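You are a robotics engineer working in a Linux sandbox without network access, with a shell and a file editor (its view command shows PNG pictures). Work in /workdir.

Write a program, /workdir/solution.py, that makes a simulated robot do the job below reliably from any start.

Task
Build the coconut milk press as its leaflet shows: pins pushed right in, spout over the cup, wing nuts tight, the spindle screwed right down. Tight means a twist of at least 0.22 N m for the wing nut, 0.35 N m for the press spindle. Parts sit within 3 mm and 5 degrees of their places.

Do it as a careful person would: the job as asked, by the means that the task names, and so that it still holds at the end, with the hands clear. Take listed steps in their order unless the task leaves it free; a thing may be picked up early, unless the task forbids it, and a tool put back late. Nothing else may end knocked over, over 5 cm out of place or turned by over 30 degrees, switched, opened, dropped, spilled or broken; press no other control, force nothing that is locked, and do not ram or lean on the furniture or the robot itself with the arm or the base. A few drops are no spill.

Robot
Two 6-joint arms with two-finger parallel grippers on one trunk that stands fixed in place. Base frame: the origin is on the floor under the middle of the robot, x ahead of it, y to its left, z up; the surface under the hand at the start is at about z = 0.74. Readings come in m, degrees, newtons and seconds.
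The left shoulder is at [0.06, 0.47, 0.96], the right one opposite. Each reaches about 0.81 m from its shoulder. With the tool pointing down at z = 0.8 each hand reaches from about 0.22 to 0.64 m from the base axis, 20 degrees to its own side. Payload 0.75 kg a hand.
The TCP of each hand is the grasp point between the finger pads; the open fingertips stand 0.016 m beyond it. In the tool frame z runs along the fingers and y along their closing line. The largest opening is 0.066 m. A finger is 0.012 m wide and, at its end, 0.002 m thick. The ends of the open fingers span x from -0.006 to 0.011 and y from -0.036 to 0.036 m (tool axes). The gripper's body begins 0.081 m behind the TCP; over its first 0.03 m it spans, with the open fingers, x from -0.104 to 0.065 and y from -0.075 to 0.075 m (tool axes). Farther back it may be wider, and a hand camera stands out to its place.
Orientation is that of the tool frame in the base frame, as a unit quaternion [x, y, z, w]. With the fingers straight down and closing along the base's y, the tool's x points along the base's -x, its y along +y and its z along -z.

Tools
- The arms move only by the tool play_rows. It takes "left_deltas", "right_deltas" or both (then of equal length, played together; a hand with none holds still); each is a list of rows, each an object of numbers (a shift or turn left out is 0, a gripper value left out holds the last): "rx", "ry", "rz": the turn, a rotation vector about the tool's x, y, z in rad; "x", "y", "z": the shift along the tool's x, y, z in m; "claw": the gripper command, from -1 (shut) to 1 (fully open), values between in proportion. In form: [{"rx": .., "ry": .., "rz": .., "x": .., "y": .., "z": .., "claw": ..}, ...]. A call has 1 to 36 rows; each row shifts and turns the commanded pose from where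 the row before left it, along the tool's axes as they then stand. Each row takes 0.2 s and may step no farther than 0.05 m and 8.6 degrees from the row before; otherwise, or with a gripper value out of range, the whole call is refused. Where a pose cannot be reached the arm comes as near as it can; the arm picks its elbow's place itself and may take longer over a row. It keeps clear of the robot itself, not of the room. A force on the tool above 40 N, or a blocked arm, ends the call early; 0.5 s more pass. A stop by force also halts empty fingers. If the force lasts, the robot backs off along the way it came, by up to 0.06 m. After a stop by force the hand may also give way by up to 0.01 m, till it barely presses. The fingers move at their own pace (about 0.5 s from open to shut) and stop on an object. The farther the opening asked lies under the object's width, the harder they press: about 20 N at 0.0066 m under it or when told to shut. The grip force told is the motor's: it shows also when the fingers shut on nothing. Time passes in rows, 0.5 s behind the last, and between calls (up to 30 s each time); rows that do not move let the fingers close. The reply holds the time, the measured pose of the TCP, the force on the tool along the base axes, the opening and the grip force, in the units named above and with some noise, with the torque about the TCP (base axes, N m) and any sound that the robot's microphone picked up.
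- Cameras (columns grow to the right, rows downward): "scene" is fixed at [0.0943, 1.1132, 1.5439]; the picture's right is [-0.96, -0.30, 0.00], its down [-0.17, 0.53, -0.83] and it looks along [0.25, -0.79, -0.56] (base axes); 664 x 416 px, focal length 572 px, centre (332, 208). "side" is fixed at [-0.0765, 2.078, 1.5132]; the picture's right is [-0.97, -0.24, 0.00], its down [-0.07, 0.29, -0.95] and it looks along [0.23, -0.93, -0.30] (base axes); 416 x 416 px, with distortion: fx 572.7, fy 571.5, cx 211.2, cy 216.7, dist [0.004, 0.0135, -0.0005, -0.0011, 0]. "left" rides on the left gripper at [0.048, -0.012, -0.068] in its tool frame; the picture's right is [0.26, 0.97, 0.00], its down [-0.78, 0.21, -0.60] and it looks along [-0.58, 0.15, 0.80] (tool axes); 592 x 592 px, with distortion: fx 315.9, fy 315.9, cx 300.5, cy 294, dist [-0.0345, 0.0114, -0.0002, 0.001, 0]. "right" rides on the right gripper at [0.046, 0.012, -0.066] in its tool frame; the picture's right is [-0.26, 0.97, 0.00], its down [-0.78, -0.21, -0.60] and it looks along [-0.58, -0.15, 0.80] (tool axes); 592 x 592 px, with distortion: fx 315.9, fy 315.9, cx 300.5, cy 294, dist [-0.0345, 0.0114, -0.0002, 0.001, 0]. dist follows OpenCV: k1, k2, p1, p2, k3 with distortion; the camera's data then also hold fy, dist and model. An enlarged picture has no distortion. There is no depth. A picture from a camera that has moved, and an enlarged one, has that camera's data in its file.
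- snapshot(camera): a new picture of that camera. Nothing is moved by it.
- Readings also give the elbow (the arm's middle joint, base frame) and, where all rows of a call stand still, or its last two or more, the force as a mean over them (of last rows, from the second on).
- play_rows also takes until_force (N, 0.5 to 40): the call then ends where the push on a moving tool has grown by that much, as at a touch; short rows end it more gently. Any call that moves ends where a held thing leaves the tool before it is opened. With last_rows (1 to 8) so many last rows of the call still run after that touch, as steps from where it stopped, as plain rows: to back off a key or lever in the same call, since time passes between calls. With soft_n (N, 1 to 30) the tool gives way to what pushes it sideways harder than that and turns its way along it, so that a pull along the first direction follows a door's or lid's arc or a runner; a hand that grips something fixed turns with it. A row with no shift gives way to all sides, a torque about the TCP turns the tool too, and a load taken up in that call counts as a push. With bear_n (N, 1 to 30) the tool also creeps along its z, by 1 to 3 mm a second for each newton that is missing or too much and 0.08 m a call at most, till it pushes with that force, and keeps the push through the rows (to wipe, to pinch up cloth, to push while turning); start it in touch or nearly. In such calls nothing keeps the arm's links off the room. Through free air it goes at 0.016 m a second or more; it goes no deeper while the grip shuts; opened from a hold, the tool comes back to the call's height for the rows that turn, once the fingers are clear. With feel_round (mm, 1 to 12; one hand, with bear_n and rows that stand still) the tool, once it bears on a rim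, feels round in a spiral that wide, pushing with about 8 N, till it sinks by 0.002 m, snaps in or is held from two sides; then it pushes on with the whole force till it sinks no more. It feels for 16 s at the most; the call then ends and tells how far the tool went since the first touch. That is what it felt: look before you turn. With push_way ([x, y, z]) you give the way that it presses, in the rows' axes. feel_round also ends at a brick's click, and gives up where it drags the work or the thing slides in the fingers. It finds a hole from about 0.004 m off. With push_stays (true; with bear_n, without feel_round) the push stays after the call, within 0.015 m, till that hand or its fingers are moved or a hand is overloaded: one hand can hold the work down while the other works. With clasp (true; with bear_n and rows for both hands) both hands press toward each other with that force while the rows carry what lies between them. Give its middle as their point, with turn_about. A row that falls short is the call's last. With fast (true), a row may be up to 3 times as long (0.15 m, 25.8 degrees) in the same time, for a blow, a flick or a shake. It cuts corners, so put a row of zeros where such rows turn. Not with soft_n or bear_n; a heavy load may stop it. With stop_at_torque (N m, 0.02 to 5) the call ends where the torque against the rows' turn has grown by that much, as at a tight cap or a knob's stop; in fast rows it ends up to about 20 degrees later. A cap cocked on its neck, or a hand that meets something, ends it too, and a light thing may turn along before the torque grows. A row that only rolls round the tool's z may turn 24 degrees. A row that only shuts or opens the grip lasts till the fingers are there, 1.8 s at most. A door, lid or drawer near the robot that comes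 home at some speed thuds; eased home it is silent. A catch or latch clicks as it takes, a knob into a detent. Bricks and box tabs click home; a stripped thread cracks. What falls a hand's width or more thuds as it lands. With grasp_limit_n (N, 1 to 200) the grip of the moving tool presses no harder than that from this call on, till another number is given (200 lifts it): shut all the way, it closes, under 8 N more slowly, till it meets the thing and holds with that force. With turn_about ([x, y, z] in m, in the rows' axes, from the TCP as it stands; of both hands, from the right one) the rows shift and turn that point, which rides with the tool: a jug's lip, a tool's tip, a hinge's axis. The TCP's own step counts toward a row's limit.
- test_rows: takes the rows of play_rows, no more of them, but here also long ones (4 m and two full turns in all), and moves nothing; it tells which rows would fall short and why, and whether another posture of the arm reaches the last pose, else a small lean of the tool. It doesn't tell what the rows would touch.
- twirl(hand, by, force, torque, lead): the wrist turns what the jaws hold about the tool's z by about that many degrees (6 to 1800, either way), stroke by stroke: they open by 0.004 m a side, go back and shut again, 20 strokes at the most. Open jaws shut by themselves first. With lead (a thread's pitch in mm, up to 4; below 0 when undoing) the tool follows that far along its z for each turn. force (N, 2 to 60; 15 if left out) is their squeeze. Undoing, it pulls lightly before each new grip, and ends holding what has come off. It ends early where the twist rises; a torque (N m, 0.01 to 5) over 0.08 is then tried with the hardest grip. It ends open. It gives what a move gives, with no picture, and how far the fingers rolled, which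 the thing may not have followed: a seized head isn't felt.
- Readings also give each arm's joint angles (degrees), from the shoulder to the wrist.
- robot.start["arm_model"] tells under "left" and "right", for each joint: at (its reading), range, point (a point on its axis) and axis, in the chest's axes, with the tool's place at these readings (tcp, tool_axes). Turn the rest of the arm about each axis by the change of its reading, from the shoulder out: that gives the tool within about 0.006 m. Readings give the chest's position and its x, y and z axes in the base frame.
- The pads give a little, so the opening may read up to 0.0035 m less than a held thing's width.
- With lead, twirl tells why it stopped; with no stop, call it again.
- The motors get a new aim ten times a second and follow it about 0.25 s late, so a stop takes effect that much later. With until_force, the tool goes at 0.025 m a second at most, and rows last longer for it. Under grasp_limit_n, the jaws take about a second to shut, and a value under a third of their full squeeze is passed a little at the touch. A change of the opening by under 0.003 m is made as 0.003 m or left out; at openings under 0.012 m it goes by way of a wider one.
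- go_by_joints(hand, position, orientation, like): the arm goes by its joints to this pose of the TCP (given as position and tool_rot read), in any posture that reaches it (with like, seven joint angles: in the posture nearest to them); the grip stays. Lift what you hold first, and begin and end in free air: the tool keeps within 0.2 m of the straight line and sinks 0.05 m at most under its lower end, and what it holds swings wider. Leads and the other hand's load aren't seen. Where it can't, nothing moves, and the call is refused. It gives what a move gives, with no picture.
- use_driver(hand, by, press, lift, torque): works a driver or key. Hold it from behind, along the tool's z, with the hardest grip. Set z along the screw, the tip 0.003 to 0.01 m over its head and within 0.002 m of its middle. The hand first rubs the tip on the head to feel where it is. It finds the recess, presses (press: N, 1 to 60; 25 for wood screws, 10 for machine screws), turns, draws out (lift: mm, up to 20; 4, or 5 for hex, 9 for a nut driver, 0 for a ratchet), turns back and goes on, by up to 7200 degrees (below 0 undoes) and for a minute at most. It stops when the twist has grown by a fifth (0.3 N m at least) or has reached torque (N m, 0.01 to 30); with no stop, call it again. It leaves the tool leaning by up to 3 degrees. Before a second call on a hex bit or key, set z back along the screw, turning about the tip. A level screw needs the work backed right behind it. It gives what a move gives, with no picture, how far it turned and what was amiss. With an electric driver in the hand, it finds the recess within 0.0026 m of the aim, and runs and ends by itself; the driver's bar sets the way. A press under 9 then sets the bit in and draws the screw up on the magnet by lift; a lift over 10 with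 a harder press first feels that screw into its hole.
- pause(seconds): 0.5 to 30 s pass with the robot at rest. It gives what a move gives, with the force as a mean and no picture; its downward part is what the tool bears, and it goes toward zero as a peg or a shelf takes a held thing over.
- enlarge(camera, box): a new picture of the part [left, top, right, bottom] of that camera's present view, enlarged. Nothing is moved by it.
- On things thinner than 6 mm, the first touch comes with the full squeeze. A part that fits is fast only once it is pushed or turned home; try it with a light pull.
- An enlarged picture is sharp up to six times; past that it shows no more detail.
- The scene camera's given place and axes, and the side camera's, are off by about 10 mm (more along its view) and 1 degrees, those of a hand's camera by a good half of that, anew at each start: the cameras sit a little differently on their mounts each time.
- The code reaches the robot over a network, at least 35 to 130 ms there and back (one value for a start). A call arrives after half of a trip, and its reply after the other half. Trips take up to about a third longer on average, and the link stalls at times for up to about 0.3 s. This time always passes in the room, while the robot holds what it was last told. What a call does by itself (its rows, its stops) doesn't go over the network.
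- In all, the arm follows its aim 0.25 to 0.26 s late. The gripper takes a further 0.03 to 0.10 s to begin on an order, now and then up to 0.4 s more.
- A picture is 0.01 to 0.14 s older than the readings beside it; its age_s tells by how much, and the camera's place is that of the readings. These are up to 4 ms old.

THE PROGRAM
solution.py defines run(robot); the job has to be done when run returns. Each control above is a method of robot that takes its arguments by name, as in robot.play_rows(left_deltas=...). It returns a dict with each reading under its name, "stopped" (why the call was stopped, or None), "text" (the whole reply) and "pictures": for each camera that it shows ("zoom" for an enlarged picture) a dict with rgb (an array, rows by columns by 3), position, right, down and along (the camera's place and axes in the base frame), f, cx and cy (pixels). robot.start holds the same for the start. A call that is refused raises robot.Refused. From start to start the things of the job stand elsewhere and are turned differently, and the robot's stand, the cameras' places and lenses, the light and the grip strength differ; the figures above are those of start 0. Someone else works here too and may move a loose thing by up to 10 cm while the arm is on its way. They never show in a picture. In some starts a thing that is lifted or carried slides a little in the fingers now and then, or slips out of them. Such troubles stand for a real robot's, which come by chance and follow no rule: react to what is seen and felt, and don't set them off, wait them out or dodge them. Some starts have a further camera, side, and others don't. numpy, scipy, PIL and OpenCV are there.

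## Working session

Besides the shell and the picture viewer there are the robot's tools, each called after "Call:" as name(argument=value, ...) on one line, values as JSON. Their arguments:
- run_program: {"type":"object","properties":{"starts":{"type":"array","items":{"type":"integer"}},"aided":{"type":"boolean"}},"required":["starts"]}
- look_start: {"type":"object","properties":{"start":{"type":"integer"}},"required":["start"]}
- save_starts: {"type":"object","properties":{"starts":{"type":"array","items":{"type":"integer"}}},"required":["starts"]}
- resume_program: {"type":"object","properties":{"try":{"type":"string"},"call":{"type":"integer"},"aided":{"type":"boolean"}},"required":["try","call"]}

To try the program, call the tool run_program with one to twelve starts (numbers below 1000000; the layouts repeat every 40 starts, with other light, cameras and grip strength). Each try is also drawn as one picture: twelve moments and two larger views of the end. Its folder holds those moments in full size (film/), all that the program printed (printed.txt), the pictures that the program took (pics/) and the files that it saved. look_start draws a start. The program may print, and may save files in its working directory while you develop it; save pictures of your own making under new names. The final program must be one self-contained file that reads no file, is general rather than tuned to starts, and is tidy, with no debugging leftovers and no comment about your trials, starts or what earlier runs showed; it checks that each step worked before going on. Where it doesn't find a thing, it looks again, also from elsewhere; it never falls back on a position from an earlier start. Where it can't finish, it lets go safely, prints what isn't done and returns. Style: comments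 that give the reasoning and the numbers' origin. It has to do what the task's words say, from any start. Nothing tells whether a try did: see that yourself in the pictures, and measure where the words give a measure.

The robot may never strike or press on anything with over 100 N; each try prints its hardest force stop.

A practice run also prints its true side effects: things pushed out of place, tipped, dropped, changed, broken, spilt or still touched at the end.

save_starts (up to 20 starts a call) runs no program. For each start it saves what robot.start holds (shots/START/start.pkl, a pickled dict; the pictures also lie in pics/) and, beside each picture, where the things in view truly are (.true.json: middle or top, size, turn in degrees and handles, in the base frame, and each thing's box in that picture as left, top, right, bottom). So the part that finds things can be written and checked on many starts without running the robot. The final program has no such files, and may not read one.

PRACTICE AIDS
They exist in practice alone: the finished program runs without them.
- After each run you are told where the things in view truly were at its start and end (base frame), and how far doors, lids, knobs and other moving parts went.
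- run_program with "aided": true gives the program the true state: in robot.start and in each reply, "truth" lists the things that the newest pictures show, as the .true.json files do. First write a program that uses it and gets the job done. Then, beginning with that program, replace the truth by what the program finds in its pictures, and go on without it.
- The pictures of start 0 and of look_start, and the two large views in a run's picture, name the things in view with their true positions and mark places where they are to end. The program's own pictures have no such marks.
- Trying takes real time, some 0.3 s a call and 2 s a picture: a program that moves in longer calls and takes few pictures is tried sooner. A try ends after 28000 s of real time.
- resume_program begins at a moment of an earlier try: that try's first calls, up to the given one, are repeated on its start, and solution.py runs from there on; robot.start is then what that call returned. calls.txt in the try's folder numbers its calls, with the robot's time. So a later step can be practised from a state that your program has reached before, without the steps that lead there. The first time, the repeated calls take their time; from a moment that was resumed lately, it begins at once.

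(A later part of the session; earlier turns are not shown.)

```bash
cd /workdir; cat src/70_plan* src/75_hands*
```

```text
# ---------------------------------------------------------------- choosing holds

HOVER = 0.045  # the open hand waits this far behind a hold, where its camera sees the part
TWIST = 60 * DEG  # a thread is turned so far before it is let go: twice what it takes to catch


class Seat:
    """A place in the press. place() gives the part's pose there, and any of so many turns about
    its z will do. It goes in along 'way', with its point 'tip' first (part's frame, mm), for the
    last 'depth' mm. The guides are the things that it has to meet; it stays with the first.
    It is pushed with 'force' (N) at most, and wriggled in circles of 'wriggle' mm if it sticks.
    From there a part with a thread is screwed down by 'travel' mm."""

    def __init__(self, name, kind, place, guides, depth, turns=None, tip=(0, 0, 0), way=-Z, radius=0.05,
                 force=6.0, wriggle=1.0, travel=0.0):
        self.name, self.kind, self.place, self.guides = name, kind, place, guides
        self.depth, self.tip, self.way, self.radius = depth * MM, np.array(tip) * MM, way, radius
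        self.force, self.wriggle, self.travel = force, wriggle * MM, travel * MM
        self.turns = kind.symmetries if turns is None else np.array([turn(Z, 2 * np.pi * k / turns) for k in range(turns)])

    @property
    def inward(self):
        return self.place()[:3, :3] @ self.way

    def variant(self, T):
        """The allowed turn that comes nearest to the pose T."""
        return min(self.turns, key=lambda S: norm(change(self.place() @ S, T)[3:]))

    def short(self, thing):
        """How far a part still has to go."""
        return (carry(self.place(), self.tip) - carry(thing.T, self.tip)) @ self.inward


class Spot:
    """Poses of a part (n, 4, 4) at which a hand is to take or leave it, with the way that the part
    comes out from there. Tells what each bite costs there, for either arm."""

    def __init__(self, rig, thing, poses, out=0.03 * Z, twist=0.0, push=0 * Z):
        self.rig, self.thing, self.poses, self.out, self.twist, self.push = rig, thing, poses, out, twist, push

    def stations(self, G):
        """The tool's poses on the way to and from the holds G: with the part, then without."""
        turned_on = [around(G, self.poses[0][:3, 3], -Z * a) for a in np.linspace(0, self.twist, 4)[1:] if a]
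        last = turned_on[-1] if turned_on else G
        return np.stack([moved(G, self.out), G, *turned_on, last @ shift(z=-0.4 * HOVER), last @ shift(z=-HOVER)], -3)

    def bounds(self, arm, grips):
        """The cost of reach alone, for each pose (rows) and grip (columns)."""
        q = arm.posture(self.stations(self.poses[:, None] @ grips), rough=True)
        jumps = np.nan_to_num(np.abs(np.diff(q, axis=-2))).max((-1, -2)) > np.pi  # past a joint's stop
        # The first joint is soft: on a lever of 0.45 m it gives 20 N, on one of 0.6 m only 12 N.
        weak = (max(abs(cross(self.poses[0][:3, 3] - arm.shoulder, self.push)[2]) - 0.42, 0) / 0.07) ** 2
        return np.where(jumps, np.inf, strain(q).max(-1) + 0.15 * np.nan_to_num(np.abs(q[..., 1, 3])) + weak)

    def best(self, arm, grip, opening, bounds):
        """The least whole cost of a grip, and the pose that it belongs to."""
        order = [i for i in np.argsort(bounds)[:8] if np.isfinite(bounds[i])]
        if not order:
            return np.inf, None
        T = self.stations(self.poses[order] @ grip)
        balls = np.concatenate([arm.chain(arm.posture(T, rough=True)).balls(), placed(T, hand_balls(opening))], -2)
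        stout = balls[0, 0, :, 3] > 14 * MM  # the hand's body needs more room than its fingers
        fingers, body = (self.rig.room(balls[:, :, part], skip=[self.thing]).min(1) for part in (~stout, stout))
        tight = 2 * np.clip(1 - fingers / (9 * MM), 0, 1) ** 2 + 2 * np.clip(1 - body / (18 * MM), 0, 1) ** 2
        tight += 4 * (fingers < 0.5 * MM)  # the soft arm lets a finger graze, but that is the last resort
        cost = np.where((fingers > -2 * MM) & (body > 2 * MM), bounds[order] + tight, np.inf)
        return cost.min(), self.poses[order[cost.argmin()]] if np.isfinite(cost.min()) else None


class Plan:
    """Take a part from a Spot, where it has the pose 'start', with this arm and bite, and leave it at 'end'."""

    def __init__(self, cost, source=None, arm=None, bite=None, start=None, end=None):
        self.cost, self.source, self.arm, self.bite, self.start, self.end = cost, source, arm, bite, start, end


def cheapest(plans):
    return min(plans, key=lambda plan: plan.cost)


class Planner:
    def __init__(self, rig):
        self.rig = rig

    def source(self, thing, T=None):
        """Where a part is taken from. One that stands in a hole comes out along its axis."""
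        T, out = thing.T if T is None else T, 0.03 * Z
        if thing.kind in (POST, SPINDLE, PLUNGER) and T[2, 2] > 0.9:
            sunk = self.rig.room(placed(T, np.array([[0, 0, z, 0] for z in np.arange(5, 70, 5) * MM])), skip=[thing])
            out = T[:3, 2] * (0.075 if sunk < 0.015 else 0.03)
        return Spot(self.rig, thing, T @ thing.kind.symmetries, out)

    def target(self, thing, seat):
        return Spot(self.rig, thing, seat.place() @ seat.turns, -seat.inward * (seat.depth + 0.014),
                    TWIST * bool(seat.travel), seat.inward * (seat.kind is PIN))

    def move(self, source, target, arms=None, bites=None, limit=np.inf):
        """The cheapest way to take a part from one Spot to another in one hold."""
        bites = bites or source.thing.kind.bites
        grips, penalties = np.array([b.G for b in bites]), np.array([b.penalty for b in bites])
        plan = Plan(limit)
        for arm in arms or self.rig.arms:
            here, there = source.bounds(arm, grips), target.bounds(arm, grips)
            least = here.min(0) + there.min(0) + penalties
            for i in np.argsort(least):
                if least[i] >= plan.cost:
                    break
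                first, start = source.best(arm, grips[i], bites[i].opening, here[:, i])
                if first + there[:, i].min() + penalties[i] < plan.cost:
                    second, end = target.best(arm, grips[i], bites[i].opening, there[:, i])
                    if first + second + penalties[i] < plan.cost:
                        plan = Plan(first + second + penalties[i], source, arm, bites[i], start, end)
        return plan

    def onward(self, arm, spot, extra=0.0):
        """The best of a Spot's poses for the part that an arm holds already; None if none will do."""
        grip = inv(arm.held.local)
        return spot.best(arm, grip, arm.bite.opening, spot.bounds(arm, grip[None])[:, 0] + extra)[1]

    def aside(self, arm):
        """A pose in which a held part can be put down: one that it rests in, or else as it hangs."""
        thing = arm.held
        hanging = pose(thing.T[:3, :3])
        for rests in (None, [moved(hanging, -carry(hanging, thing.shape.corners)[:, 2].min() * Z)]):
            poses = np.array([T @ S for T, S in zip(self.free_places(thing, rests=rests), itertools.cycle(thing.kind.symmetries))])
            if len(poses):
                extra = norm(poses[:, :3, 3] - thing.T[:3, 3], axis=1) + (poses @ inv(thing.local))[:, 2, 2]
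                if (T := self.onward(arm, Spot(self.rig, thing, poses), extra)) is not None:
                    return T
        raise Trouble(f"there is no room to put the {thing.name} down")

    def usable(self, spot, most=40):
        """For each arm, the best bites that work at a Spot, and what they cost."""
        bites = spot.thing.kind.bites
        usable = {}
        for arm in self.rig.arms:
            bounds = spot.bounds(arm, np.array([b.G for b in bites]))
            costs = [spot.best(arm, b.G, b.opening, bounds[:, i])[0] + b.penalty for i, b in enumerate(bites)]
            usable[arm] = [(costs[i], bites[i]) for i in np.argsort(costs)[:most] if np.isfinite(costs[i])]
        return usable

    def free_places(self, thing, keep_off=None, rests=None):
        """Poses in which a part can be put down: flat on one top, and well clear of the rest.
        The table is sure to be there only between the boards' outer edges."""
        rig, kind = self.rig, thing.kind
        corners = np.vstack([carry(t.T, t.shape.corners) for t in rig.things if t.kind in TOPS])
        heights = np.array([carry(rest, kind.weight)[2] for rest in kind.rests])
        if not rests:
            rests = kind.rests[:1] if kind.stands and kind is not POST else [r for r, h in zip(kind.rests, heights) if h < 1.1 * heights.min()]
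        random = np.random.default_rng(0)
        places = random.uniform(corners.min(0), corners.max(0), (4000, 3))
        places[:, 2] = rig.top(places)
        poses = np.array([lying(kind, rests[i % len(rests)], random.uniform(0, 2 * np.pi), p) for i, p in enumerate(places)])
        balls = placed(poses, kind.balls[:40])
        rim = balls[..., None, :3] + (balls[..., None, 3:] + 0.01) * np.array([X, Y, -X, -Y])
        flat = (rig.top(rim) == places[:, None, None, 2]) & ((rim > corners.min(0)) & (rim < corners.max(0)))[..., :2].all(-1)
        flat = flat.all((1, 2))
        poses = poses[flat][rig.room(balls[flat] + [0, 0, 0.021, 0.018], skip=[thing]) > 0]
        return [T for T in poses if not (keep_off and keep_off(T[:3, 3]))][:500]

    def detour(self, source, target=None, keep_off=None):
        """Where no one hold will do: the cheapest way to put the part down so that it can be taken
        anew to the target. With no target, any easy place nearby will do."""
        thing = source.thing
        ends = [self.usable(spot) for spot in (source, target) if spot]
        rated = []
        for T in self.free_places(thing, keep_off):
            spot = self.source(thing, T)
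            costs = [min([np.min(spot.bounds(arm, np.array([b.G for _, b in usable])).min(0) + [c for c, _ in usable])
                          for arm, usable in end.items() if usable], default=np.inf) for end in ends]
            rated.append((sum(costs) + norm(T[:3, 3] - thing.T[:3, 3]) + norm(T[:3, 3] - (target or source).poses[0][:3, 3]), spot))
        best = Plan(np.inf)
        for least, spot in sorted(rated, key=lambda r: r[0])[:25]:
            if least < best.cost + 0.5:
                plan = self.move(source, spot, bites=[b for usable in ends[0].values() for _, b in usable])
                if plan.arm and target:
                    plan.cost += self.move(spot, target, bites=[b for usable in ends[1].values() for _, b in usable]).cost
                best = cheapest([best, plan])
        return best

    def toward(self, seat, things):
        """The next move that brings one of these parts toward a seat, and whether it ends there."""
        sources = [self.source(thing) for thing in things]
        direct = cheapest(self.move(source, self.target(source.thing, seat)) for source in sources)
        if direct.cost > 3:
            detour = cheapest(self.detour(source, self.target(source.thing, seat)) for source in sources)
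            if detour.cost + 1.5 < direct.cost:
                return detour, False
        if direct.arm:
            return direct, True
        return cheapest(self.detour(source) for source in sources), False


# ---------------------------------------------------------------- taking, fitting and leaving parts

class Hands:
    def __init__(self, rig, eyes, finder):
        self.rig, self.eyes, self.finder = rig, eyes, finder

    def reach(self, arm, T, back):
        """Bring the tool to the pose T by way of a point so far behind it."""
        self.rig.travel(arm, arm.posture(moved(T, back)))
        arm.line(T)

    def close_on(self, plan):
        """Put the fingers round a part, after a last look at it, and shut them."""
        arm, bite, thing, kind = plan.arm, plan.bite, plan.source.thing, plan.source.thing.kind
        thing.T, arm.tried = plan.start, (kind, bite)
        if arm.width < WIDEST - 3 * MM:
            arm.grip(WIDEST)
        self.rig.travel(arm, arm.posture(thing.T @ bite.G @ shift(z=-HOVER)))
        view = self.eyes.look(arm, thing.middle, thing.shape.size + 0.02)
        if thing.anchor is None and kind is not BASE:
            fit = self.finder.close_fit(view, kind, thing.T, self.eyes.blinds(thing))
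        else:
            fit = locate(view, thing.shape, [Fit(thing.T, spread(3, 1.5))], self.eyes.blinds(thing), tries=80)
        self.eyes.drawn.append((view, thing.shape, inv(view.C) @ fit.T))
        off = change(thing.T, fit.T, bite.centre)
        print('   v%d hover %.2f' % (view.n, fit.merit), off / np.repeat([MM, DEG], 3))
        if fit.merit < LIKELY - 0.05:
            raise Lost(thing)
        thing.T = fit.T
        if norm(off[:3]) > 0.012 or norm(off[3:]) > 15 * DEG:
            raise Trouble(f"the {thing.name} lies otherwise than it seemed")
        G = thing.T @ bite.G
        if bite.opening * MM < WIDEST - 3 * MM:
            arm.grip(bite.opening * MM)
        arm.line(G @ shift(z=-0.022))
        arm.settle(G @ shift(z=-0.022), within=1.2 * MM, slack=G[:3, 2], tries=4)
        arm.line(G, step=0.008)
        arm.settle(G, within=1.2 * MM, tries=2)
        if norm(change(arm.T, G)[:3]) > 5 * MM:
            raise Trouble(f"the fingers don't get round the {thing.name}")
        arm.grip(0, grasp_limit_n=kind.squeeze)
        print('   width %.1f of %.1f' % (arm.width / MM, bite.width), change(arm.T, G) / np.repeat([MM, DEG], 3))
        if not -5 < arm.width / MM - bite.width < 3.5:
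            raise Trouble(f"the fingers shut to {arm.width / MM:.0f} mm on the {thing.name}")

    def take(self, plan):
        """Pick a part up, and see how it sits in the hand."""
        arm, thing, out = plan.arm, plan.source.thing, plan.source.out
        self.close_on(plan)
        # The fingers have drawn the part to their middle.
        centre = carry(inv(arm.T) @ thing.T, plan.bite.centre)
        thing.anchor, thing.local, thing.seat = arm, shift(y=-centre[1]) @ inv(arm.T) @ thing.T, None
        arm.held, arm.bite = thing, plan.bite
        if out.any():
            arm.line(moved(arm.T, out), step=0.01)
            self.check_hold(arm)

    def grip_doubt(self, arm, size=1.0):
        """A held part shifts along the pads, and above all swings about the closing line."""
        pivot = lever(arm.held.middle - carry(arm.held.T, arm.bite.centre))
        return pivot @ turned(spread(np.array([1.5, 0.7, 1.5]) * size, np.array([2, 4, 2]) * size), arm.T) @ pivot.T

    def check_hold(self, arm):
        """Measure how a part sits in the hand, which it may have slid in."""
        thing = arm.held
        for size in (1, 3, 7):
            before = thing.local
            gauge = Gauge(self.eyes, arm, thing.middle, {thing: self.grip_doubt(arm, size)})
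            gauge.take(self.eyes.look(arm, thing.middle, thing.shape.size + 0.005))
            if gauge.scores[thing] > LIKELY:
                return
            thing.local = before
        gauge = Gauge(self.eyes, arm, thing.middle, {thing: self.grip_doubt(arm, 2)})
        gauge.take(self.eyes.watch([self.rig.other(arm)], thing.middle, thing.shape.size + 0.015, 0.3, 30, [thing]))
        if gauge.scores[thing] < LIKELY:
            raise Trouble(f"the {thing.name} doesn't show in the hand")

    def leave(self, arm, anchor=None):
        """Let go of a part where it is, and draw the hand back."""
        thing = arm.held
        arm.relax()
        thing.attach(anchor)
        arm.held = arm.tried = None
        arm.grip(arm.bite.opening * MM)
        arm.line(arm.T @ shift(z=-HOVER), step=0.012)

    def put_down(self, arm, T):
        """Set the held part down at the pose T. The last 3 mm make sure that it stands."""
        tool = T @ inv(arm.held.local)
        self.reach(arm, moved(tool, 0.008 * Z), 0.022 * Z)
        arm.settle(moved(tool, 0.008 * Z), within=1.5 * MM, tries=3)
        arm.line(moved(tool, -0.003 * Z), step=0.003)
        self.leave(arm)

    def gauge(self, arm, point, seat, thing, doubt):
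        """A Gauge for a part and its seat's guides, which have some play on the base."""
        doubts = {self.finder.base: spread(2.5, 0.5)}
        for guide in reversed(seat.guides):
            doubts.setdefault(guide, spread(*guide.kind.play))
        if seat.kind is NUT:  # the stud has only 0.7 mm of play in the crosshead's hole
            post, crosshead = seat.guides
            post.attach(crosshead)
            hole = lever(post.middle - carry(post.T, (SHOULDER_Z + 16) * MM * Z))
            doubts[post] = hole @ spread((0.5, 0.5, 0.3), (0.8, 0.8, 1.5)) @ hole.T
        return Gauge(self.eyes, arm, point, {**doubts, thing: doubt}, [*seat.guides, thing])

    def line_up(self, arm, seat):
        """Measure a held part and its seat against each other."""
        thing, way = arm.held, seat.inward
        point = carry(thing.T, seat.tip) + (seat.short(thing) - seat.depth) / 2 * way
        gauge = self.gauge(arm, point, seat, thing, self.grip_doubt(arm))
        gauge.take(self.eyes.look(arm, (point + thing.middle) / 2, max(seat.radius, 0.7 * thing.shape.size)))
        for guide in seat.guides if seat.kind is CROSSHEAD else seat.guides[:1]:
            enough = 0.7 * MM if seat.kind is CROSSHEAD else 0.35 * MM
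            doubt = gauge.narrow(thing, guide, way, seat.radius, enough, [self.rig.other(arm)])
            print('   lined up, doubt %.2f' % (doubt / MM), change(thing.T, seat.place() @ seat.variant(thing.T), seat.tip) / np.repeat([MM, DEG], 3))
            if gauge.scores[thing] < 0.45:
                raise Trouble(f"the {thing.name} doesn't show in the hand")
            if doubt > enough + 0.85 * MM:
                raise Lost(self.finder.base)

    @contextlib.contextmanager
    def base_held_down(self, worker, end):
        """A pin takes about as much force as slides the base. So while one arm works its way to the
        pose 'end', the other presses on the plate with 20 N, which about doubles its friction."""
        rig, base, arm = self.rig, self.finder.base, self.rig.other(worker)
        spots = carry(base.T, np.array([(x, y, PLATE) for x, y in itertools.product((50, -110), (-85, -55, 55, 85))]) * MM)
        leans = [-Z] + [level(a) * np.sin(lean) - Z * np.cos(lean) for lean in (20 * DEG, 35 * DEG) for a in np.arange(12) * np.pi / 6]
        T = np.array([frame(z, level(a), p) for p in spots for z in leans for a in np.arange(8) * np.pi / 4]) @ shift(-PAD_X * MM, 0, -TIP * MM)
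        q = arm.posture(moved(T, 0.02 * Z))
        cost = strain(q) + 0.1 * np.nan_to_num(np.abs(q - arm.q)).sum(1) + T[:, 2, 2]
        busy = worker.balls(np.array([worker.q, worker.posture(end)])).reshape(-1, 4)
        busy = busy[busy[:, 3] > 5 * MM]
        for i in np.argsort(cost)[:np.isfinite(cost).sum()]:
            balls = arm.balls(q[i], 0)
            if ((cdist(balls[:, :3], busy[:, :3]) - busy[:, 3]).min(1) - balls[:, 3]).min() > 0.035 and rig.room(balls) > 0.012 and rig.room(
                    arm.balls(arm.posture(moved(T[i], 0.008 * Z)), 0)) > 0.004 and rig.route(arm, q[i]) is not None:
                break
        else:
            print('   no brace')
            yield
            return
        print('   brace', carry(inv(base.T), T[i, :3, 3]) / MM, T[i, :3, 2])
        tip = np.array([PAD_X, 0, TIP]) * MM
        arm.grip(0, grasp_limit_n=200)
        rig.travel(arm, q[i], make_way=False)
        try:
            arm.line(moved(T[i], -2 * MM * Z), step=4 * MM)
            arm.press([arm.T] * 5, [-Z * force for force in (4, 8, 12, 16, 20)], tip)
            print('   braced', change(T[i], arm.T, tip) / np.repeat([MM, DEG], 3), arm.force)
            yield
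        finally:
            worker.relax()
            arm.relax()
            arm.line(moved(arm.T, 0.025 * Z))

    def hook(self, arm, seat, goal):
        """The posts lean in their sockets by up to 3 mm at the top, each its own way. So the crosshead
        goes onto one stud first, tilted, and draws that along till the other hole is over its stud."""
        local, holes = arm.held.local, np.array([POST_Y * Y, -POST_Y * Y]) * MM
        tops = sorted((carry(post.T, STUD_TOP * MM * Z) for post in seat.guides), key=lambda top: norm(top - carry(goal, holes[0])))
        print('   studs apart %.1f' % (norm(tops[0] - tops[1]) / MM))

        def over(T, i, height):
            return moved(T, tops[i] + height * MM * Z - carry(T, holes[i])) @ inv(local)

        tilted = goal @ turn(X, -3 * DEG)  # the second hole stands 8.4 mm higher than the first
        for i, height, lowered in ((0, 2.5, tilted), (1, 3.4, goal)):
            arm.line(over(tilted, i, height), step=5 * MM)
            arm.settle(over(tilted, i, height), carry(local, holes[i]), slack=Z, tries=8 - 4 * i)
            arm.line(over(lowered, i, -5), step=1.5 * MM)

    def insert(self, arm, seat, goal):
        """Push the held part into its seat. Gives how far it stays short."""
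        thing, way = arm.held, seat.inward
        tip, across = carry(thing.local, seat.tip), frame(way, goal[:3, 1])[:3, :2].T

        def tool(short, aside=np.zeros(2)):
            return moved(goal, aside @ across - short * way) @ inv(thing.local)

        if seat.kind is CROSSHEAD:
            self.hook(arm, seat, goal)
        elif seat.short(thing) > seat.depth:
            arm.line(tool(seat.depth + 2.5 * MM), about=tip)
            arm.settle(tool(seat.depth + 2.5 * MM), tip, slack=way)
            arm.line(tool(max(seat.depth - 7 * MM, -2 * MM)), step=2.5 * MM)
        # A pin is a push fit: at the end it gets a little more force than it slid with.
        force, firm, aside, stalls = 0.0, 10.0 * (seat.kind is PIN), np.zeros(2), 0
        short = min(seat.short(thing) + 3 * MM, seat.depth)
        for _ in range(40):
            before, short = short, seat.short(thing)
            off = across @ change(thing.T, goal, seat.tip)[:3]
            print('      F %.0f short %.1f' % (force, short / MM), off / MM, arm.force)
            inside, moving = short < max(seat.depth - 4.5 * MM, 1.5 * MM), before - short > 0.8 * MM
            home = short < (2 * MM if force >= 3 and not moving else 1.2 * MM)
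            if stalls == 2 or home and force >= firm:
                break
            if inside and moving and not force and not firm and short > 2 * MM:
                arm.line(tool(-2 * MM), step=4 * MM)
                continue
            if firm and short > 2.5 * MM:
                firm = min(force + 2.5, seat.force)
            if not moving or not force or home:
                most = seat.force if inside else min(seat.force, 11)  # on a rim, more would only shove the base
                stalls += force >= most
                force = min(force + 1 + seat.force / 15, most)
            # On the rim it is steered back to the middle; a wriggle helps it over chamfers and friction.
            aside = aside * 0.5 if inside else np.clip(aside + 0.6 * off, -2.5 * MM, 2.5 * MM)
            radius = (seat.wriggle if force > 2 else MM) + stalls * MM
            circle = [] if moving or home else [radius * level(a)[:2] for a in np.arange(6) * np.pi / 3]
            poses = [tool(short - 2 * MM, aside + step) for step in (*circle, 0, 0)]
            arm.press(poses, [force * way] * len(poses), tip)
        return short

    def start_thread(self, arm, seat, goal):
        """Turn a nut or the spindle a little under a light push. Once its thread has caught, it
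        doesn't follow the hand up."""
        tip = carry(arm.held.local, seat.tip)
        poses = [around(goal, goal[:3, 3], -Z * a) @ inv(arm.held.local) for a in np.linspace(0, TWIST, 13)]
        arm.press(poses, [-3 * Z] * len(poses), tip)
        low = arm.T
        arm.trace([moved(low, up * MM * Z) for up in (3, 6, 9)])
        rise = change(low, arm.T, tip)[2]
        print('   thread: short %.1f rise %.1f' % ((carry(low, tip) - goal[:3, 3])[2] / MM, rise / MM), arm.force)
        if rise < 4 * MM:
            arm.trace([low])
        return rise < 4 * MM

    def fit(self, arm, seat, end):
        """Bring the held part to its seat, where it is to have about the pose 'end', and put it in.
        A pin or a thread that has been started goes on from where it is."""
        thing, variant = arm.held, seat.variant(end)

        def before():
            return moved(seat.place() @ variant, -seat.inward * (seat.depth + 0.008)) @ inv(thing.local)

        def started():
            off = change(thing.T, seat.place(), seat.tip)[:3]
            return norm(cross(off, seat.inward)) < 4 * MM and seat.short(thing) < seat.depth - (12 * MM if seat.kind is PIN else 0)

        if not started():
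            self.reach(arm, before(), -0.006 * seat.inward)
        for _ in range(3):
            self.line_up(arm, seat)
            goal = seat.place() @ variant
            with self.base_held_down(arm, goal @ inv(thing.local)) if seat.kind is PIN else contextlib.nullcontext():
                try:
                    short = self.insert(arm, seat, goal)
                    if self.start_thread(arm, seat, goal) if seat.travel else short < 2.5 * MM or seat.kind is PIN and started():
                        return
                    arm.line(moved(arm.T, seat.inward * (seat.short(thing) - seat.depth - 0.008)), step=5 * MM)
                except Trouble:
                    if seat.short(thing) < seat.depth - 3 * MM:  # it sticks: better to take it anew
                        self.leave(arm, self.finder.base)
                    raise
            arm.line(before(), step=5 * MM, about=carry(thing.local, seat.tip))
        raise Trouble(f"the {thing.name} doesn't go into its place")

    def back_off(self, arm):
        """After a mishap, get the hand into free air: upward with a part, else back along the fingers."""
        if self.rig.room(arm.balls()) < 0.015:
            arm.relax()
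            if not arm.held:
                arm.grip(arm.width + 0.012)
            arm.line(moved(arm.T, 0.03 * Z) if arm.held else arm.T @ shift(z=-0.035), step=0.008)

    def inspect(self, thing, seat):
        """Look at a part in its seat. Gives how far it is off, as a shift (mm) and a turn (degrees)."""
        for doubt in (spread(1.5, 1.5), spread(7, 8)):
            gauge = self.gauge(None, thing.middle, seat, thing, doubt)
            gauge.narrow(thing, seat.guides[-1], 0 * Z, max(seat.radius, thing.shape.size + 0.01), 0.6 * MM, self.rig.arms)
            off = change(seat.place() @ shift(z=-seat.travel) @ seat.variant(thing.T), thing.T, thing.shape.middle)
            if len(seat.turns) > 2:  # it may be turned any way about its own axis
                off[3:] = cross(seat.place()[:3, 2], thing.T[:3, 2])
            print('   inspect', thing.name, 'score %.2f' % gauge.scores[thing], off / np.repeat([MM, DEG], 3))
            if gauge.scores[thing] > LIKELY - 0.05:
                return norm(off[:3]) / MM, norm(off[3:]) / DEG
        raise Lost(thing)
```

```bash
cd /workdir; cat src/90_job* src/45_things*
```

```text
# ---------------------------------------------------------------- the job

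# The leaflet's steps in their order; before them the base is brought within reach.
STEPS = ("cup", "left post", "right post", "left pin", "right pin", "pan", "basket", "plunger", "crosshead",
         "left nut", "right nut", "spindle")
PATIENCE = 3 * 3600  # s of real time; well short of the 28000 s at which a run is cut off


class Stuck(Exception):
    """The job can't be finished."""


class Job:
    def __init__(self, robot):
        self.rig = Rig(robot)
        self.eyes = Eyes(self.rig)
        self.finder = Finder(self.rig, self.eyes)
        self.planner = Planner(self.rig)
        self.hands = Hands(self.rig, self.eyes, self.finder)
        self.done = []
        self.deadline = time.monotonic() + PATIENCE

    def part(self, name):
        """The part that sits in the seat of this name."""
        return next((t for t in self.rig.things if t.seat == name), None)

    def seat(self, name):
        """The leaflet's places, each told from the parts that are there before it."""
        base, side = self.finder.base, 1 if name.startswith("left") else -1
        post = self.part(name.split()[0] + " post")

        def on(thing, x, y, z, turned_by=np.eye(4)):
            return lambda: thing.T @ shift(x * MM, y * MM, z * MM) @ turned_by

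        if name == "cup":
            return Seat(name, CUP, on(base, CUP_X, 0, PLATE), [base], 4)
        if name.endswith("post"):
            return Seat(name, POST, on(base, 0, side * POST_Y, PLATE), [base], SOCKET_TOP - PLATE)
        if name.endswith("pin"):
            return Seat(name, PIN, on(base, -SOCKET_X, side * POST_Y, PIN_Z, ALONG_X), [base], 31.2, 24, (0, 0, 31.2), Z, 0.04, force=25)
        if name == "pan":
            return Seat(name, PAN, on(base, 0, 0, RECESS_Z), [base], 8.7, radius=0.09)
        if name == "basket":
            return Seat(name, BASKET, on(self.part("pan"), 0, 0, PAN_FLOOR), [self.part("pan")], 6.5, radius=0.07)
        if name == "plunger":
            return Seat(name, PLUNGER, on(self.part("basket"), 0, 0, 0), [self.part("basket")], 65, radius=0.06)
        if name == "crosshead":
            posts = [self.part("left post"), self.part("right post")]

            def across():
                left, right = (carry(p.T, (SHOULDER_Z + 20) * MM * Z) for p in posts)
                return frame(base.T[:3, 2], left - right, (left + right) / 2) @ shift(z=-20 * MM)

            return Seat(name, CROSSHEAD, across, posts, STUD_TOP - SHOULDER_Z, radius=0.105, wriggle=3.5)
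        crosshead = self.part("crosshead")
        # A nut slides 3.5 mm onto its stud before the thread begins, the spindle 20 mm into its boss.
        if name.endswith("nut"):
            return Seat(name, NUT, on(post, 0, 0, STUD_TOP - 3.5), [post, crosshead], 3.5, 24, radius=0.035, wriggle=2.5, travel=8.5)
        return Seat(name, SPINDLE, on(crosshead, 0, 0, 6), [crosshead], 20, 24, travel=20.4)

    def put_aside(self, arm, T):
        """Put the held part down at the pose T, and see how it has come to lie."""
        thing = arm.held
        self.hands.put_down(arm, T)
        self.rig.things.remove(thing)
        try:
            fit = self.finder.close_up(thing.kind, thing.T)
        finally:
            self.rig.things.append(thing)
        print('   put down %.2f' % fit.merit, change(thing.T, fit.T) / np.repeat([MM, DEG], 3))
        if fit.merit < LIKELY:
            raise Lost(thing)
        thing.T = fit.T

    def tow(self):
        tower = Tower(self.rig, self.hands, self.planner)
        for _ in range(7):
            if arm := self.holder():
                self.put_aside(arm, self.planner.aside(arm))
            arm, bite, poses, near = tower.choose()
            print('tow', tower.awkwardness(self.finder.base.T), arm and (arm.name, bite.centre, poses[-1][:2, 3], tower.awkwardness(poses[-1]), [t.name for t in near]))
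            if not arm:
                return
            if near:
                plan = tower.clearing(near[0], poses)
                if not plan.arm:
                    tower.fixed.append(near[0])
                    continue
                self.hands.take(plan)
                self.put_aside(plan.arm, plan.end)
            else:
                tower.pull(arm, bite, poses)
                self.finder.relocate(arm)

    def holder(self):
        return next((arm for arm in self.rig.arms if arm.held), None)

    def fetch(self, seat):
        """Get a part for a seat into a hand that can put it in. Gives the arm and the part's pose there."""
        planner = self.planner
        for _ in range(4):
            if arm := self.holder():
                end = planner.onward(arm, planner.target(arm.held, seat)) if arm.held.kind is seat.kind else None
                if end is not None and arm.bite.penalty < 1.5:
                    return arm, end
                self.put_aside(arm, planner.aside(arm))
            if all(t.seat for t in self.finder.found(seat.kind)):
                self.finder.find([seat.kind])
            loose = [t for t in self.finder.found(seat.kind) if not t.seat]
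            if not loose:
                raise Stuck(f"no loose {seat.kind.name} is to be seen")
            # One that went in only part of the way comes first.
            out = -seat.inward * (seat.depth + 0.014) * (seat.kind not in (PIN, *THREADS))
            again = [planner.move(Spot(self.rig, t, t.T @ t.kind.symmetries, out), planner.target(t, seat)) for t in loose if t.anchor]
            t0 = time.time()
            plan, final = (again[0], True) if again and again[0].arm else planner.toward(seat, loose)
            print(seat.name, 'plan %.2f' % plan.cost, final, plan.arm and (plan.arm.name, plan.bite.centre / MM, plan.bite.width, round(angle(plan.start[:3, :3] @ plan.bite.G[:3, 2], -Z) / DEG), round(angle(plan.end[:3, :3] @ plan.bite.G[:3, 2], -Z) / DEG), plan.end[:3, 3]), '%.1fs' % (time.time() - t0))
            if not plan.arm:  # perhaps it lies otherwise than it seemed
                raise Lost(loose[0])
            self.hands.take(plan)
            if final:
                return plan.arm, plan.end
            self.put_aside(plan.arm, plan.end)
        raise Trouble(f"the {seat.kind.name} doesn't come to lie within reach")

    def sits(self, name):
        """Whether a part is within the job's 3 mm and 5 degrees of its place; a pin has to be right in."""
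        thing, seat = self.part(name), self.seat(name)
        off, turned_by = self.hands.inspect(thing, seat)
        return off < 2.8 and turned_by < 4.5 and (thing.kind is not PIN or seat.short(thing) < 1.3 * MM)

    def square_up(self):
        """Each measurement leaves some of the arm's error in the things. So start from how they must
        be: the base flat on the table, and the parts that guide others in the middle of their play."""
        base = self.finder.base
        base.T = pose(rot(heading(base.T[:3, 0]) * Z), (*base.T[:2, 3], TABLE))
        for name in self.done:
            thing, seat = self.part(name), self.seat(name)
            thing.attach(base)
            if thing.kind in (POST, PAN, BASKET, CROSSHEAD):
                thing.T = seat.place() @ seat.variant(thing.T)

    def step(self, name):
        self.square_up()
        seat = self.seat(name)
        if not self.part(name):
            arm, end = self.fetch(seat)
            thing = arm.held
            self.hands.fit(arm, seat, end)
            thing.seat = name
            self.hands.leave(arm, self.finder.base)
        thing = self.part(name)
        tight = not seat.travel or Fork(self.hands, thing, seat).drive()
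        if not (tight and (self.sits(name) or self.sits(name))):  # a second look, before it is taken again
            thing.seat = None
            raise Trouble(f"the {thing.name} doesn't sit right")
        self.done.append(name)

    def recover(self, trouble):
        """Get the hands free, and find out where things are now."""
        lost = [trouble.thing] if isinstance(trouble, Lost) else []
        for arm in self.rig.arms:
            if arm.held and arm.width < 0.8 * MM:  # the fingers have shut on nothing
                lost.append(arm.held)
                arm.held.attach(None)
                self.rig.things.remove(arm.held)
                arm.held = None
            elif arm.tried:  # next time, holds unlike this one come first
                for bite in arm.tried[0].bites:
                    bite.penalty += (0.3 if lost else 0.8) * (norm(change(bite.G, arm.tried[1].G)[3:]) < 25 * DEG)
            arm.tried = None
            self.hands.back_off(arm)
        for thing in lost:
            self.finder.find_again(thing)
        if arm := self.holder():
            try:
                self.hands.check_hold(arm)
            except Trouble:
                self.put_aside(arm, self.planner.aside(arm))

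    def insist(self, action, *arguments, tries=6):
        """Try something till it works, recovering after each mishap."""
        trouble = None
        for _ in range(tries):
            if time.monotonic() > self.deadline:
                raise Stuck("time is up")
            try:
                if trouble:
                    self.recover(trouble)
                return action(*arguments)
            except (Trouble, ValueError) as caught:  # a picture with too little in it can upset a fit
                trouble = caught
                print('!!', __import__('traceback').format_exc(limit=-3) if not isinstance(caught, Trouble) else '')
                print(f"Trouble: {trouble}.")
        raise Stuck(trouble)

    def build(self):
        self.insist(self.finder.survey, tries=3)
        with contextlib.suppress(Stuck):  # the arms may reach the base where it is, if awkwardly
            self.insist(self.tow, tries=4)
        for name in STEPS:
            self.insist(self.step, name)

    def clear_hands(self):
        """Put down what is still held, and take both arms out of the way."""
        for arm in self.rig.arms:
            with contextlib.suppress(Trouble):
                self.hands.back_off(arm)
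                if arm.held:
                    self.hands.put_down(arm, self.planner.aside(arm))
            with contextlib.suppress(Trouble):
                self.rig.park(arm)


def finish(job):
    try:
        job.build()
    except Stuck as reason:
        print(f"Giving up: {reason}.")
    finally:
        job.clear_hands()
    undone = [name for name in STEPS if name not in job.done]
    print(f"Not done: {', '.join(undone)}." if undone else "The press is built.")


def run(robot):
    finish(Job(robot))


# ---------------------------------------------------------------- kinds of things, and things

PAD_X = 3.8  # the middle of a fingertip along the tool's x, mm


class Bite:
    """A way to hold a part: the tool's pose G in the part's frame, the point between the pads,
    the part's width there and the opening to come with (mm), and a penalty for weak holds."""

    def __init__(self, G, centre, width, opening, penalty):
        self.G, self.centre, self.width, self.opening, self.penalty = G, centre, width, opening, penalty


class Kind:
    """A sort of thing. It looks the same after each of so many turns about its z; weight is the
    height of its centre of mass (mm), squeeze the limit of the grip on it (N). One that 'stands'
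    is upright unless it has fallen. The points 'paint' (mm) lie in its part of that colour. Bright
    steel mirrors the table and shows only some of its edges: that share is its clarity. play is
    how loosely it sits in the press (mm, degrees)."""

    def __init__(self, name, shape, turns=1, weight=0, count=1, stands=True, squeeze=200, colour=None, paint=(),
                 clarity=1.0, play=(0.8, 0.5)):
        self.name, self.shape, self.count, self.stands, self.squeeze = name, shape, count, stands, squeeze
        self.colour, self.paint, self.clarity, self.play = colour, np.array(paint) * MM, clarity, play
        self.weight = weight * MM * Z
        self.symmetries = np.array([turn(Z, 2 * np.pi * k / turns) for k in range(turns)])
        self.balls = part_balls(shape) if len(shape.points) else None
        self.bites = []

    def bite(self, centre, closing, width, depth, room=6, penalty=0.0, floor=None):
        """Allow all directions of the fingers round a closing line that let them come straight in,
        with so much room at each side, till their tips are 'depth' past the centre. Beside a low
        wall they go on down till they touch the height 'floor'."""
        centre, closing = np.array(centre) * MM, unit(closing)
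        opening = int(min(width + 2 * room, WIDEST / MM))
        first = unit(cross(closing, X)) if abs(closing[2]) > 0.9 else -Z
        for a, side in itertools.product(np.arange(0, 360, 10) * DEG, (1, -1)):
            G = frame(rot(closing * a) @ first, side * closing, centre) @ shift(-PAD_X * MM, 0, (depth - TIP) * MM)
            way_in = np.array([G @ shift(z=-back * MM) for back in (0, 6, 12, 20, 30)])
            coming = placed(way_in, hand_balls(opening)).reshape(-1, 4)
            shut = placed(G, hand_balls(int(np.ceil(width))))
            gaps = [(self.shape.gap(balls[:, :3]) - balls[:, 3]).min() for balls in (coming, shut)]
            lenses = self.shape.gap(carry(G, np.array([[47, y, -67] for y in (-12, 12)]) * MM)).min()
            if gaps[0] > 2.5 * MM and gaps[1] > -1.2 * MM and lenses > 32 * MM:  # nearer things blind the camera
                sink = floor * MM - (shut[:, 2] - shut[:, 3]).min() - MM if floor else 0
                self.bites.append(Bite(moved(G, sink * Z), centre, width, opening, penalty))
        return self

    def rests(self):
        """The poses in which it stays on a level top at z = 0, upright first if that is one."""
        hull, rests = ConvexHull(self.shape.corners), []
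        for plane in sorted(hull.equations, key=lambda p: p[2]):
            down = plane[:3]
            foot = self.weight - (down @ self.weight + plane[3]) * down
            stands = (hull.equations @ [*foot, 1]).max() < 0.02 * MM
            if stands and all((self.symmetries[:, :3, :3] @ -R[2, :3] @ down).max() < np.cos(12 * DEG) for R in rests):
                R = swing(down, -Z) if down[2] < 0.999 else rot(np.pi * X)
                rests.append(pose(R, -R @ foot))
        return rests


ROUND = 24  # a round part is tried at so many turns
ROUGH = 1.5  # the penalty of holds that only serve to get a part out of an awkward spot

BASE = Kind("base", base_shape())
for _a in np.arange(0, 360, 30) * DEG:
    BASE.bite(41.2 * level(_a) + 54 * Z, level(_a), 21.5, 2, penalty=0.5, floor=RECESS_Z)
for _a in np.arange(120, 241, 30) * DEG:
    BASE.bite(30.5 * level(_a) + (CUP_X, 0, 20), level(_a), 3, 1, penalty=ROUGH, floor=PLATE)
for _y in (POST_Y, -POST_Y):
    BASE.bite((1.85, _y, 34), X, 36.3, 7)
BOARD_PAINT = [(x, y, 8) for x in range(-135, 136, 45) for y in range(-110, 111, 44)]
FRAME_BOARD = Kind("frame board", board_shape(True), colour="wood", paint=BOARD_PAINT)
BASKET_BOARD = Kind("basket board", board_shape(False), 2, colour="wood", paint=BOARD_PAINT)
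LEAFLET = Kind("leaflet", leaflet_shape())
# The cup is thin plastic, so it gets less than half of the full squeeze.
CUP = Kind("cup", cup_shape(), ROUND, 15, squeeze=8).bite((0, 0, 26), Y, 54, 9)
PAN = Kind("pan", pan_shape(), 1, 12, play=(0.6, (0.4, 0.4, 2)))
for _a in np.arange(-150, 151, 15) * DEG:
    PAN.bite(58.5 * level(_a) + 24 * Z, level(_a), 3, 7, room=5)
BASKET = Kind("basket", basket_shape(), ROUND, 32).bite((0, 41.5, 54), Y, 2, 10, room=8)
PLUNGER = Kind("plunger", plunger_shape(), ROUND, 20).bite((0, 0, 60), Y, 22, 10)
POST = Kind("post", post_shape(), 2, 75, 2, clarity=0.9, play=((1, 1, 0.4), (1, 1, 1.5)))
for _closing in (X, Y):  # the lower the hold, the less a knock on the foot swings the post
    POST.bite((0, 0, 85), _closing, 16, 9).bite((0, 0, 115), _closing, 16, 9, penalty=0.4)
PIN = Kind("pin", pin_shape(), 8, -6, 2, False, colour="brass", paint=[(0, 0, z) for z in (-16, -12, -8, -4)])
PIN.bite((0, 0, -13), Y, 14.3, 3).bite((0, 0, -13), Y, 14.3, 1.5, room=3.5, penalty=0.9)
PIN.bite((0, 0, 5.9), Z, 50.6, 2, room=5, penalty=ROUGH)
CROSSHEAD = Kind("crosshead", crosshead_shape(), 2, 9, colour="red",
                 paint=[(x, y, 12) for x in (-8, 8) for y in (-90, -65, -40, 40, 65, 90)], play=((2, 2, 0.5), (0.3, 0.3, 1.2)))
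CROSSHEAD.bite((0, 0, 9), X, 34, 5)
NUT = Kind("wing nut", nut_shape(), 2, 9, 2, False, colour="brass",
           paint=[(s * x, s * y, z) for s in (1, -1) for x, y, z in ((14, 0, 15), (6.5, 0, 6), (0, 6.5, 6))])
NUT.bite((0, 0, 7.5), Y, 17.8, 4, room=5).bite((0, 0, 19), X, 41.5, 4)
NUT.bite((0, 0, 6.65), Z, 13.3, 0, room=4, penalty=ROUGH).bite((0, 0, 2), X, 18.1, 2, room=4, penalty=ROUGH)
NUT.rests.insert(1, shift(z=8.9 * MM) @ turn(X, np.pi / 2))  # its hub has flats, so it also lies level
SPINDLE = Kind("spindle", spindle_shape(), 2, 58, stands=False, clarity=0.78, colour="black",
               paint=[(0, s * y, 77) for s in (1, -1) for y in (37, 42, 47)])
SPINDLE.bite((0, 0, 50), Y, 24, 6).bite((0, 0, 60), X, 24, 8)
SPINDLE.bite((0, 22.5, 77), Z, 10, 3, room=5, penalty=ROUGH).bite((0, 40, 77), Z, 15.8, 3, room=5, penalty=2 * ROUGH)
for _a in np.array([60, 75, 90, 105, 120]) * DEG:
    SPINDLE.bite((0, 0, 55), level(_a), 24, 2.5, room=4, penalty=0.7)
FIXTURES = (FRAME_BOARD, BASKET_BOARD, LEAFLET)
PARTS = (PAN, CROSSHEAD, POST, BASKET, PLUNGER, CUP, SPINDLE, PIN, NUT)
# The level tops that parts can lie on: two corners and the height.
TOPS = {kind: (np.array([-0.15, -0.125]), np.array([0.15, 0.125]), BOARD) for kind in (FRAME_BOARD, BASKET_BOARD)}
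TOPS[BASE] = np.array([-0.129, -0.101]), np.array([0.065, 0.101]), PLATE * MM
# Where parts may stand in the frame board's holders.
HOLDERS = {POST: [[shift(100 * MM, y * MM, BOARD)] for y in (85, 25)],
           SPINDLE: [[shift(85 * MM, -60 * MM, 9.6 * MM) @ turn(Z, a * DEG) for a in range(0, 180, 12)]]}


class Thing:
    """A thing in the room. Its pose 'local' is relative to its anchor: the arm that holds it, the
    thing that it sits in, or none."""

    def __init__(self, kind, T):
        self.kind, self.shape, self.name = kind, kind.shape, kind.name
        self.anchor, self.local = None, T
        self.seat = None  # the name of its place in the press, once it is there

    @property
    def T(self):
        return self.local if self.anchor is None else self.anchor.T @ self.local

    @T.setter
    def T(self, T):
        self.local = T if self.anchor is None else inv(self.anchor.T) @ T

    @property
    def middle(self):
        return carry(self.T, self.shape.middle)

    def attach(self, anchor):
        T = self.T
        self.anchor = anchor
        self.T = T


class Lost(Trouble):
    """A thing isn't where it was thought to be."""

    def __init__(self, thing):
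        super().__init__(f"the {thing.name} isn't where it was seen")
        self.thing = thing


def obstacle(name, *box):
    """A box (mm, base frame) to keep out of."""
    return Thing(Kind(name, box_shape(*box)), np.eye(4))
```

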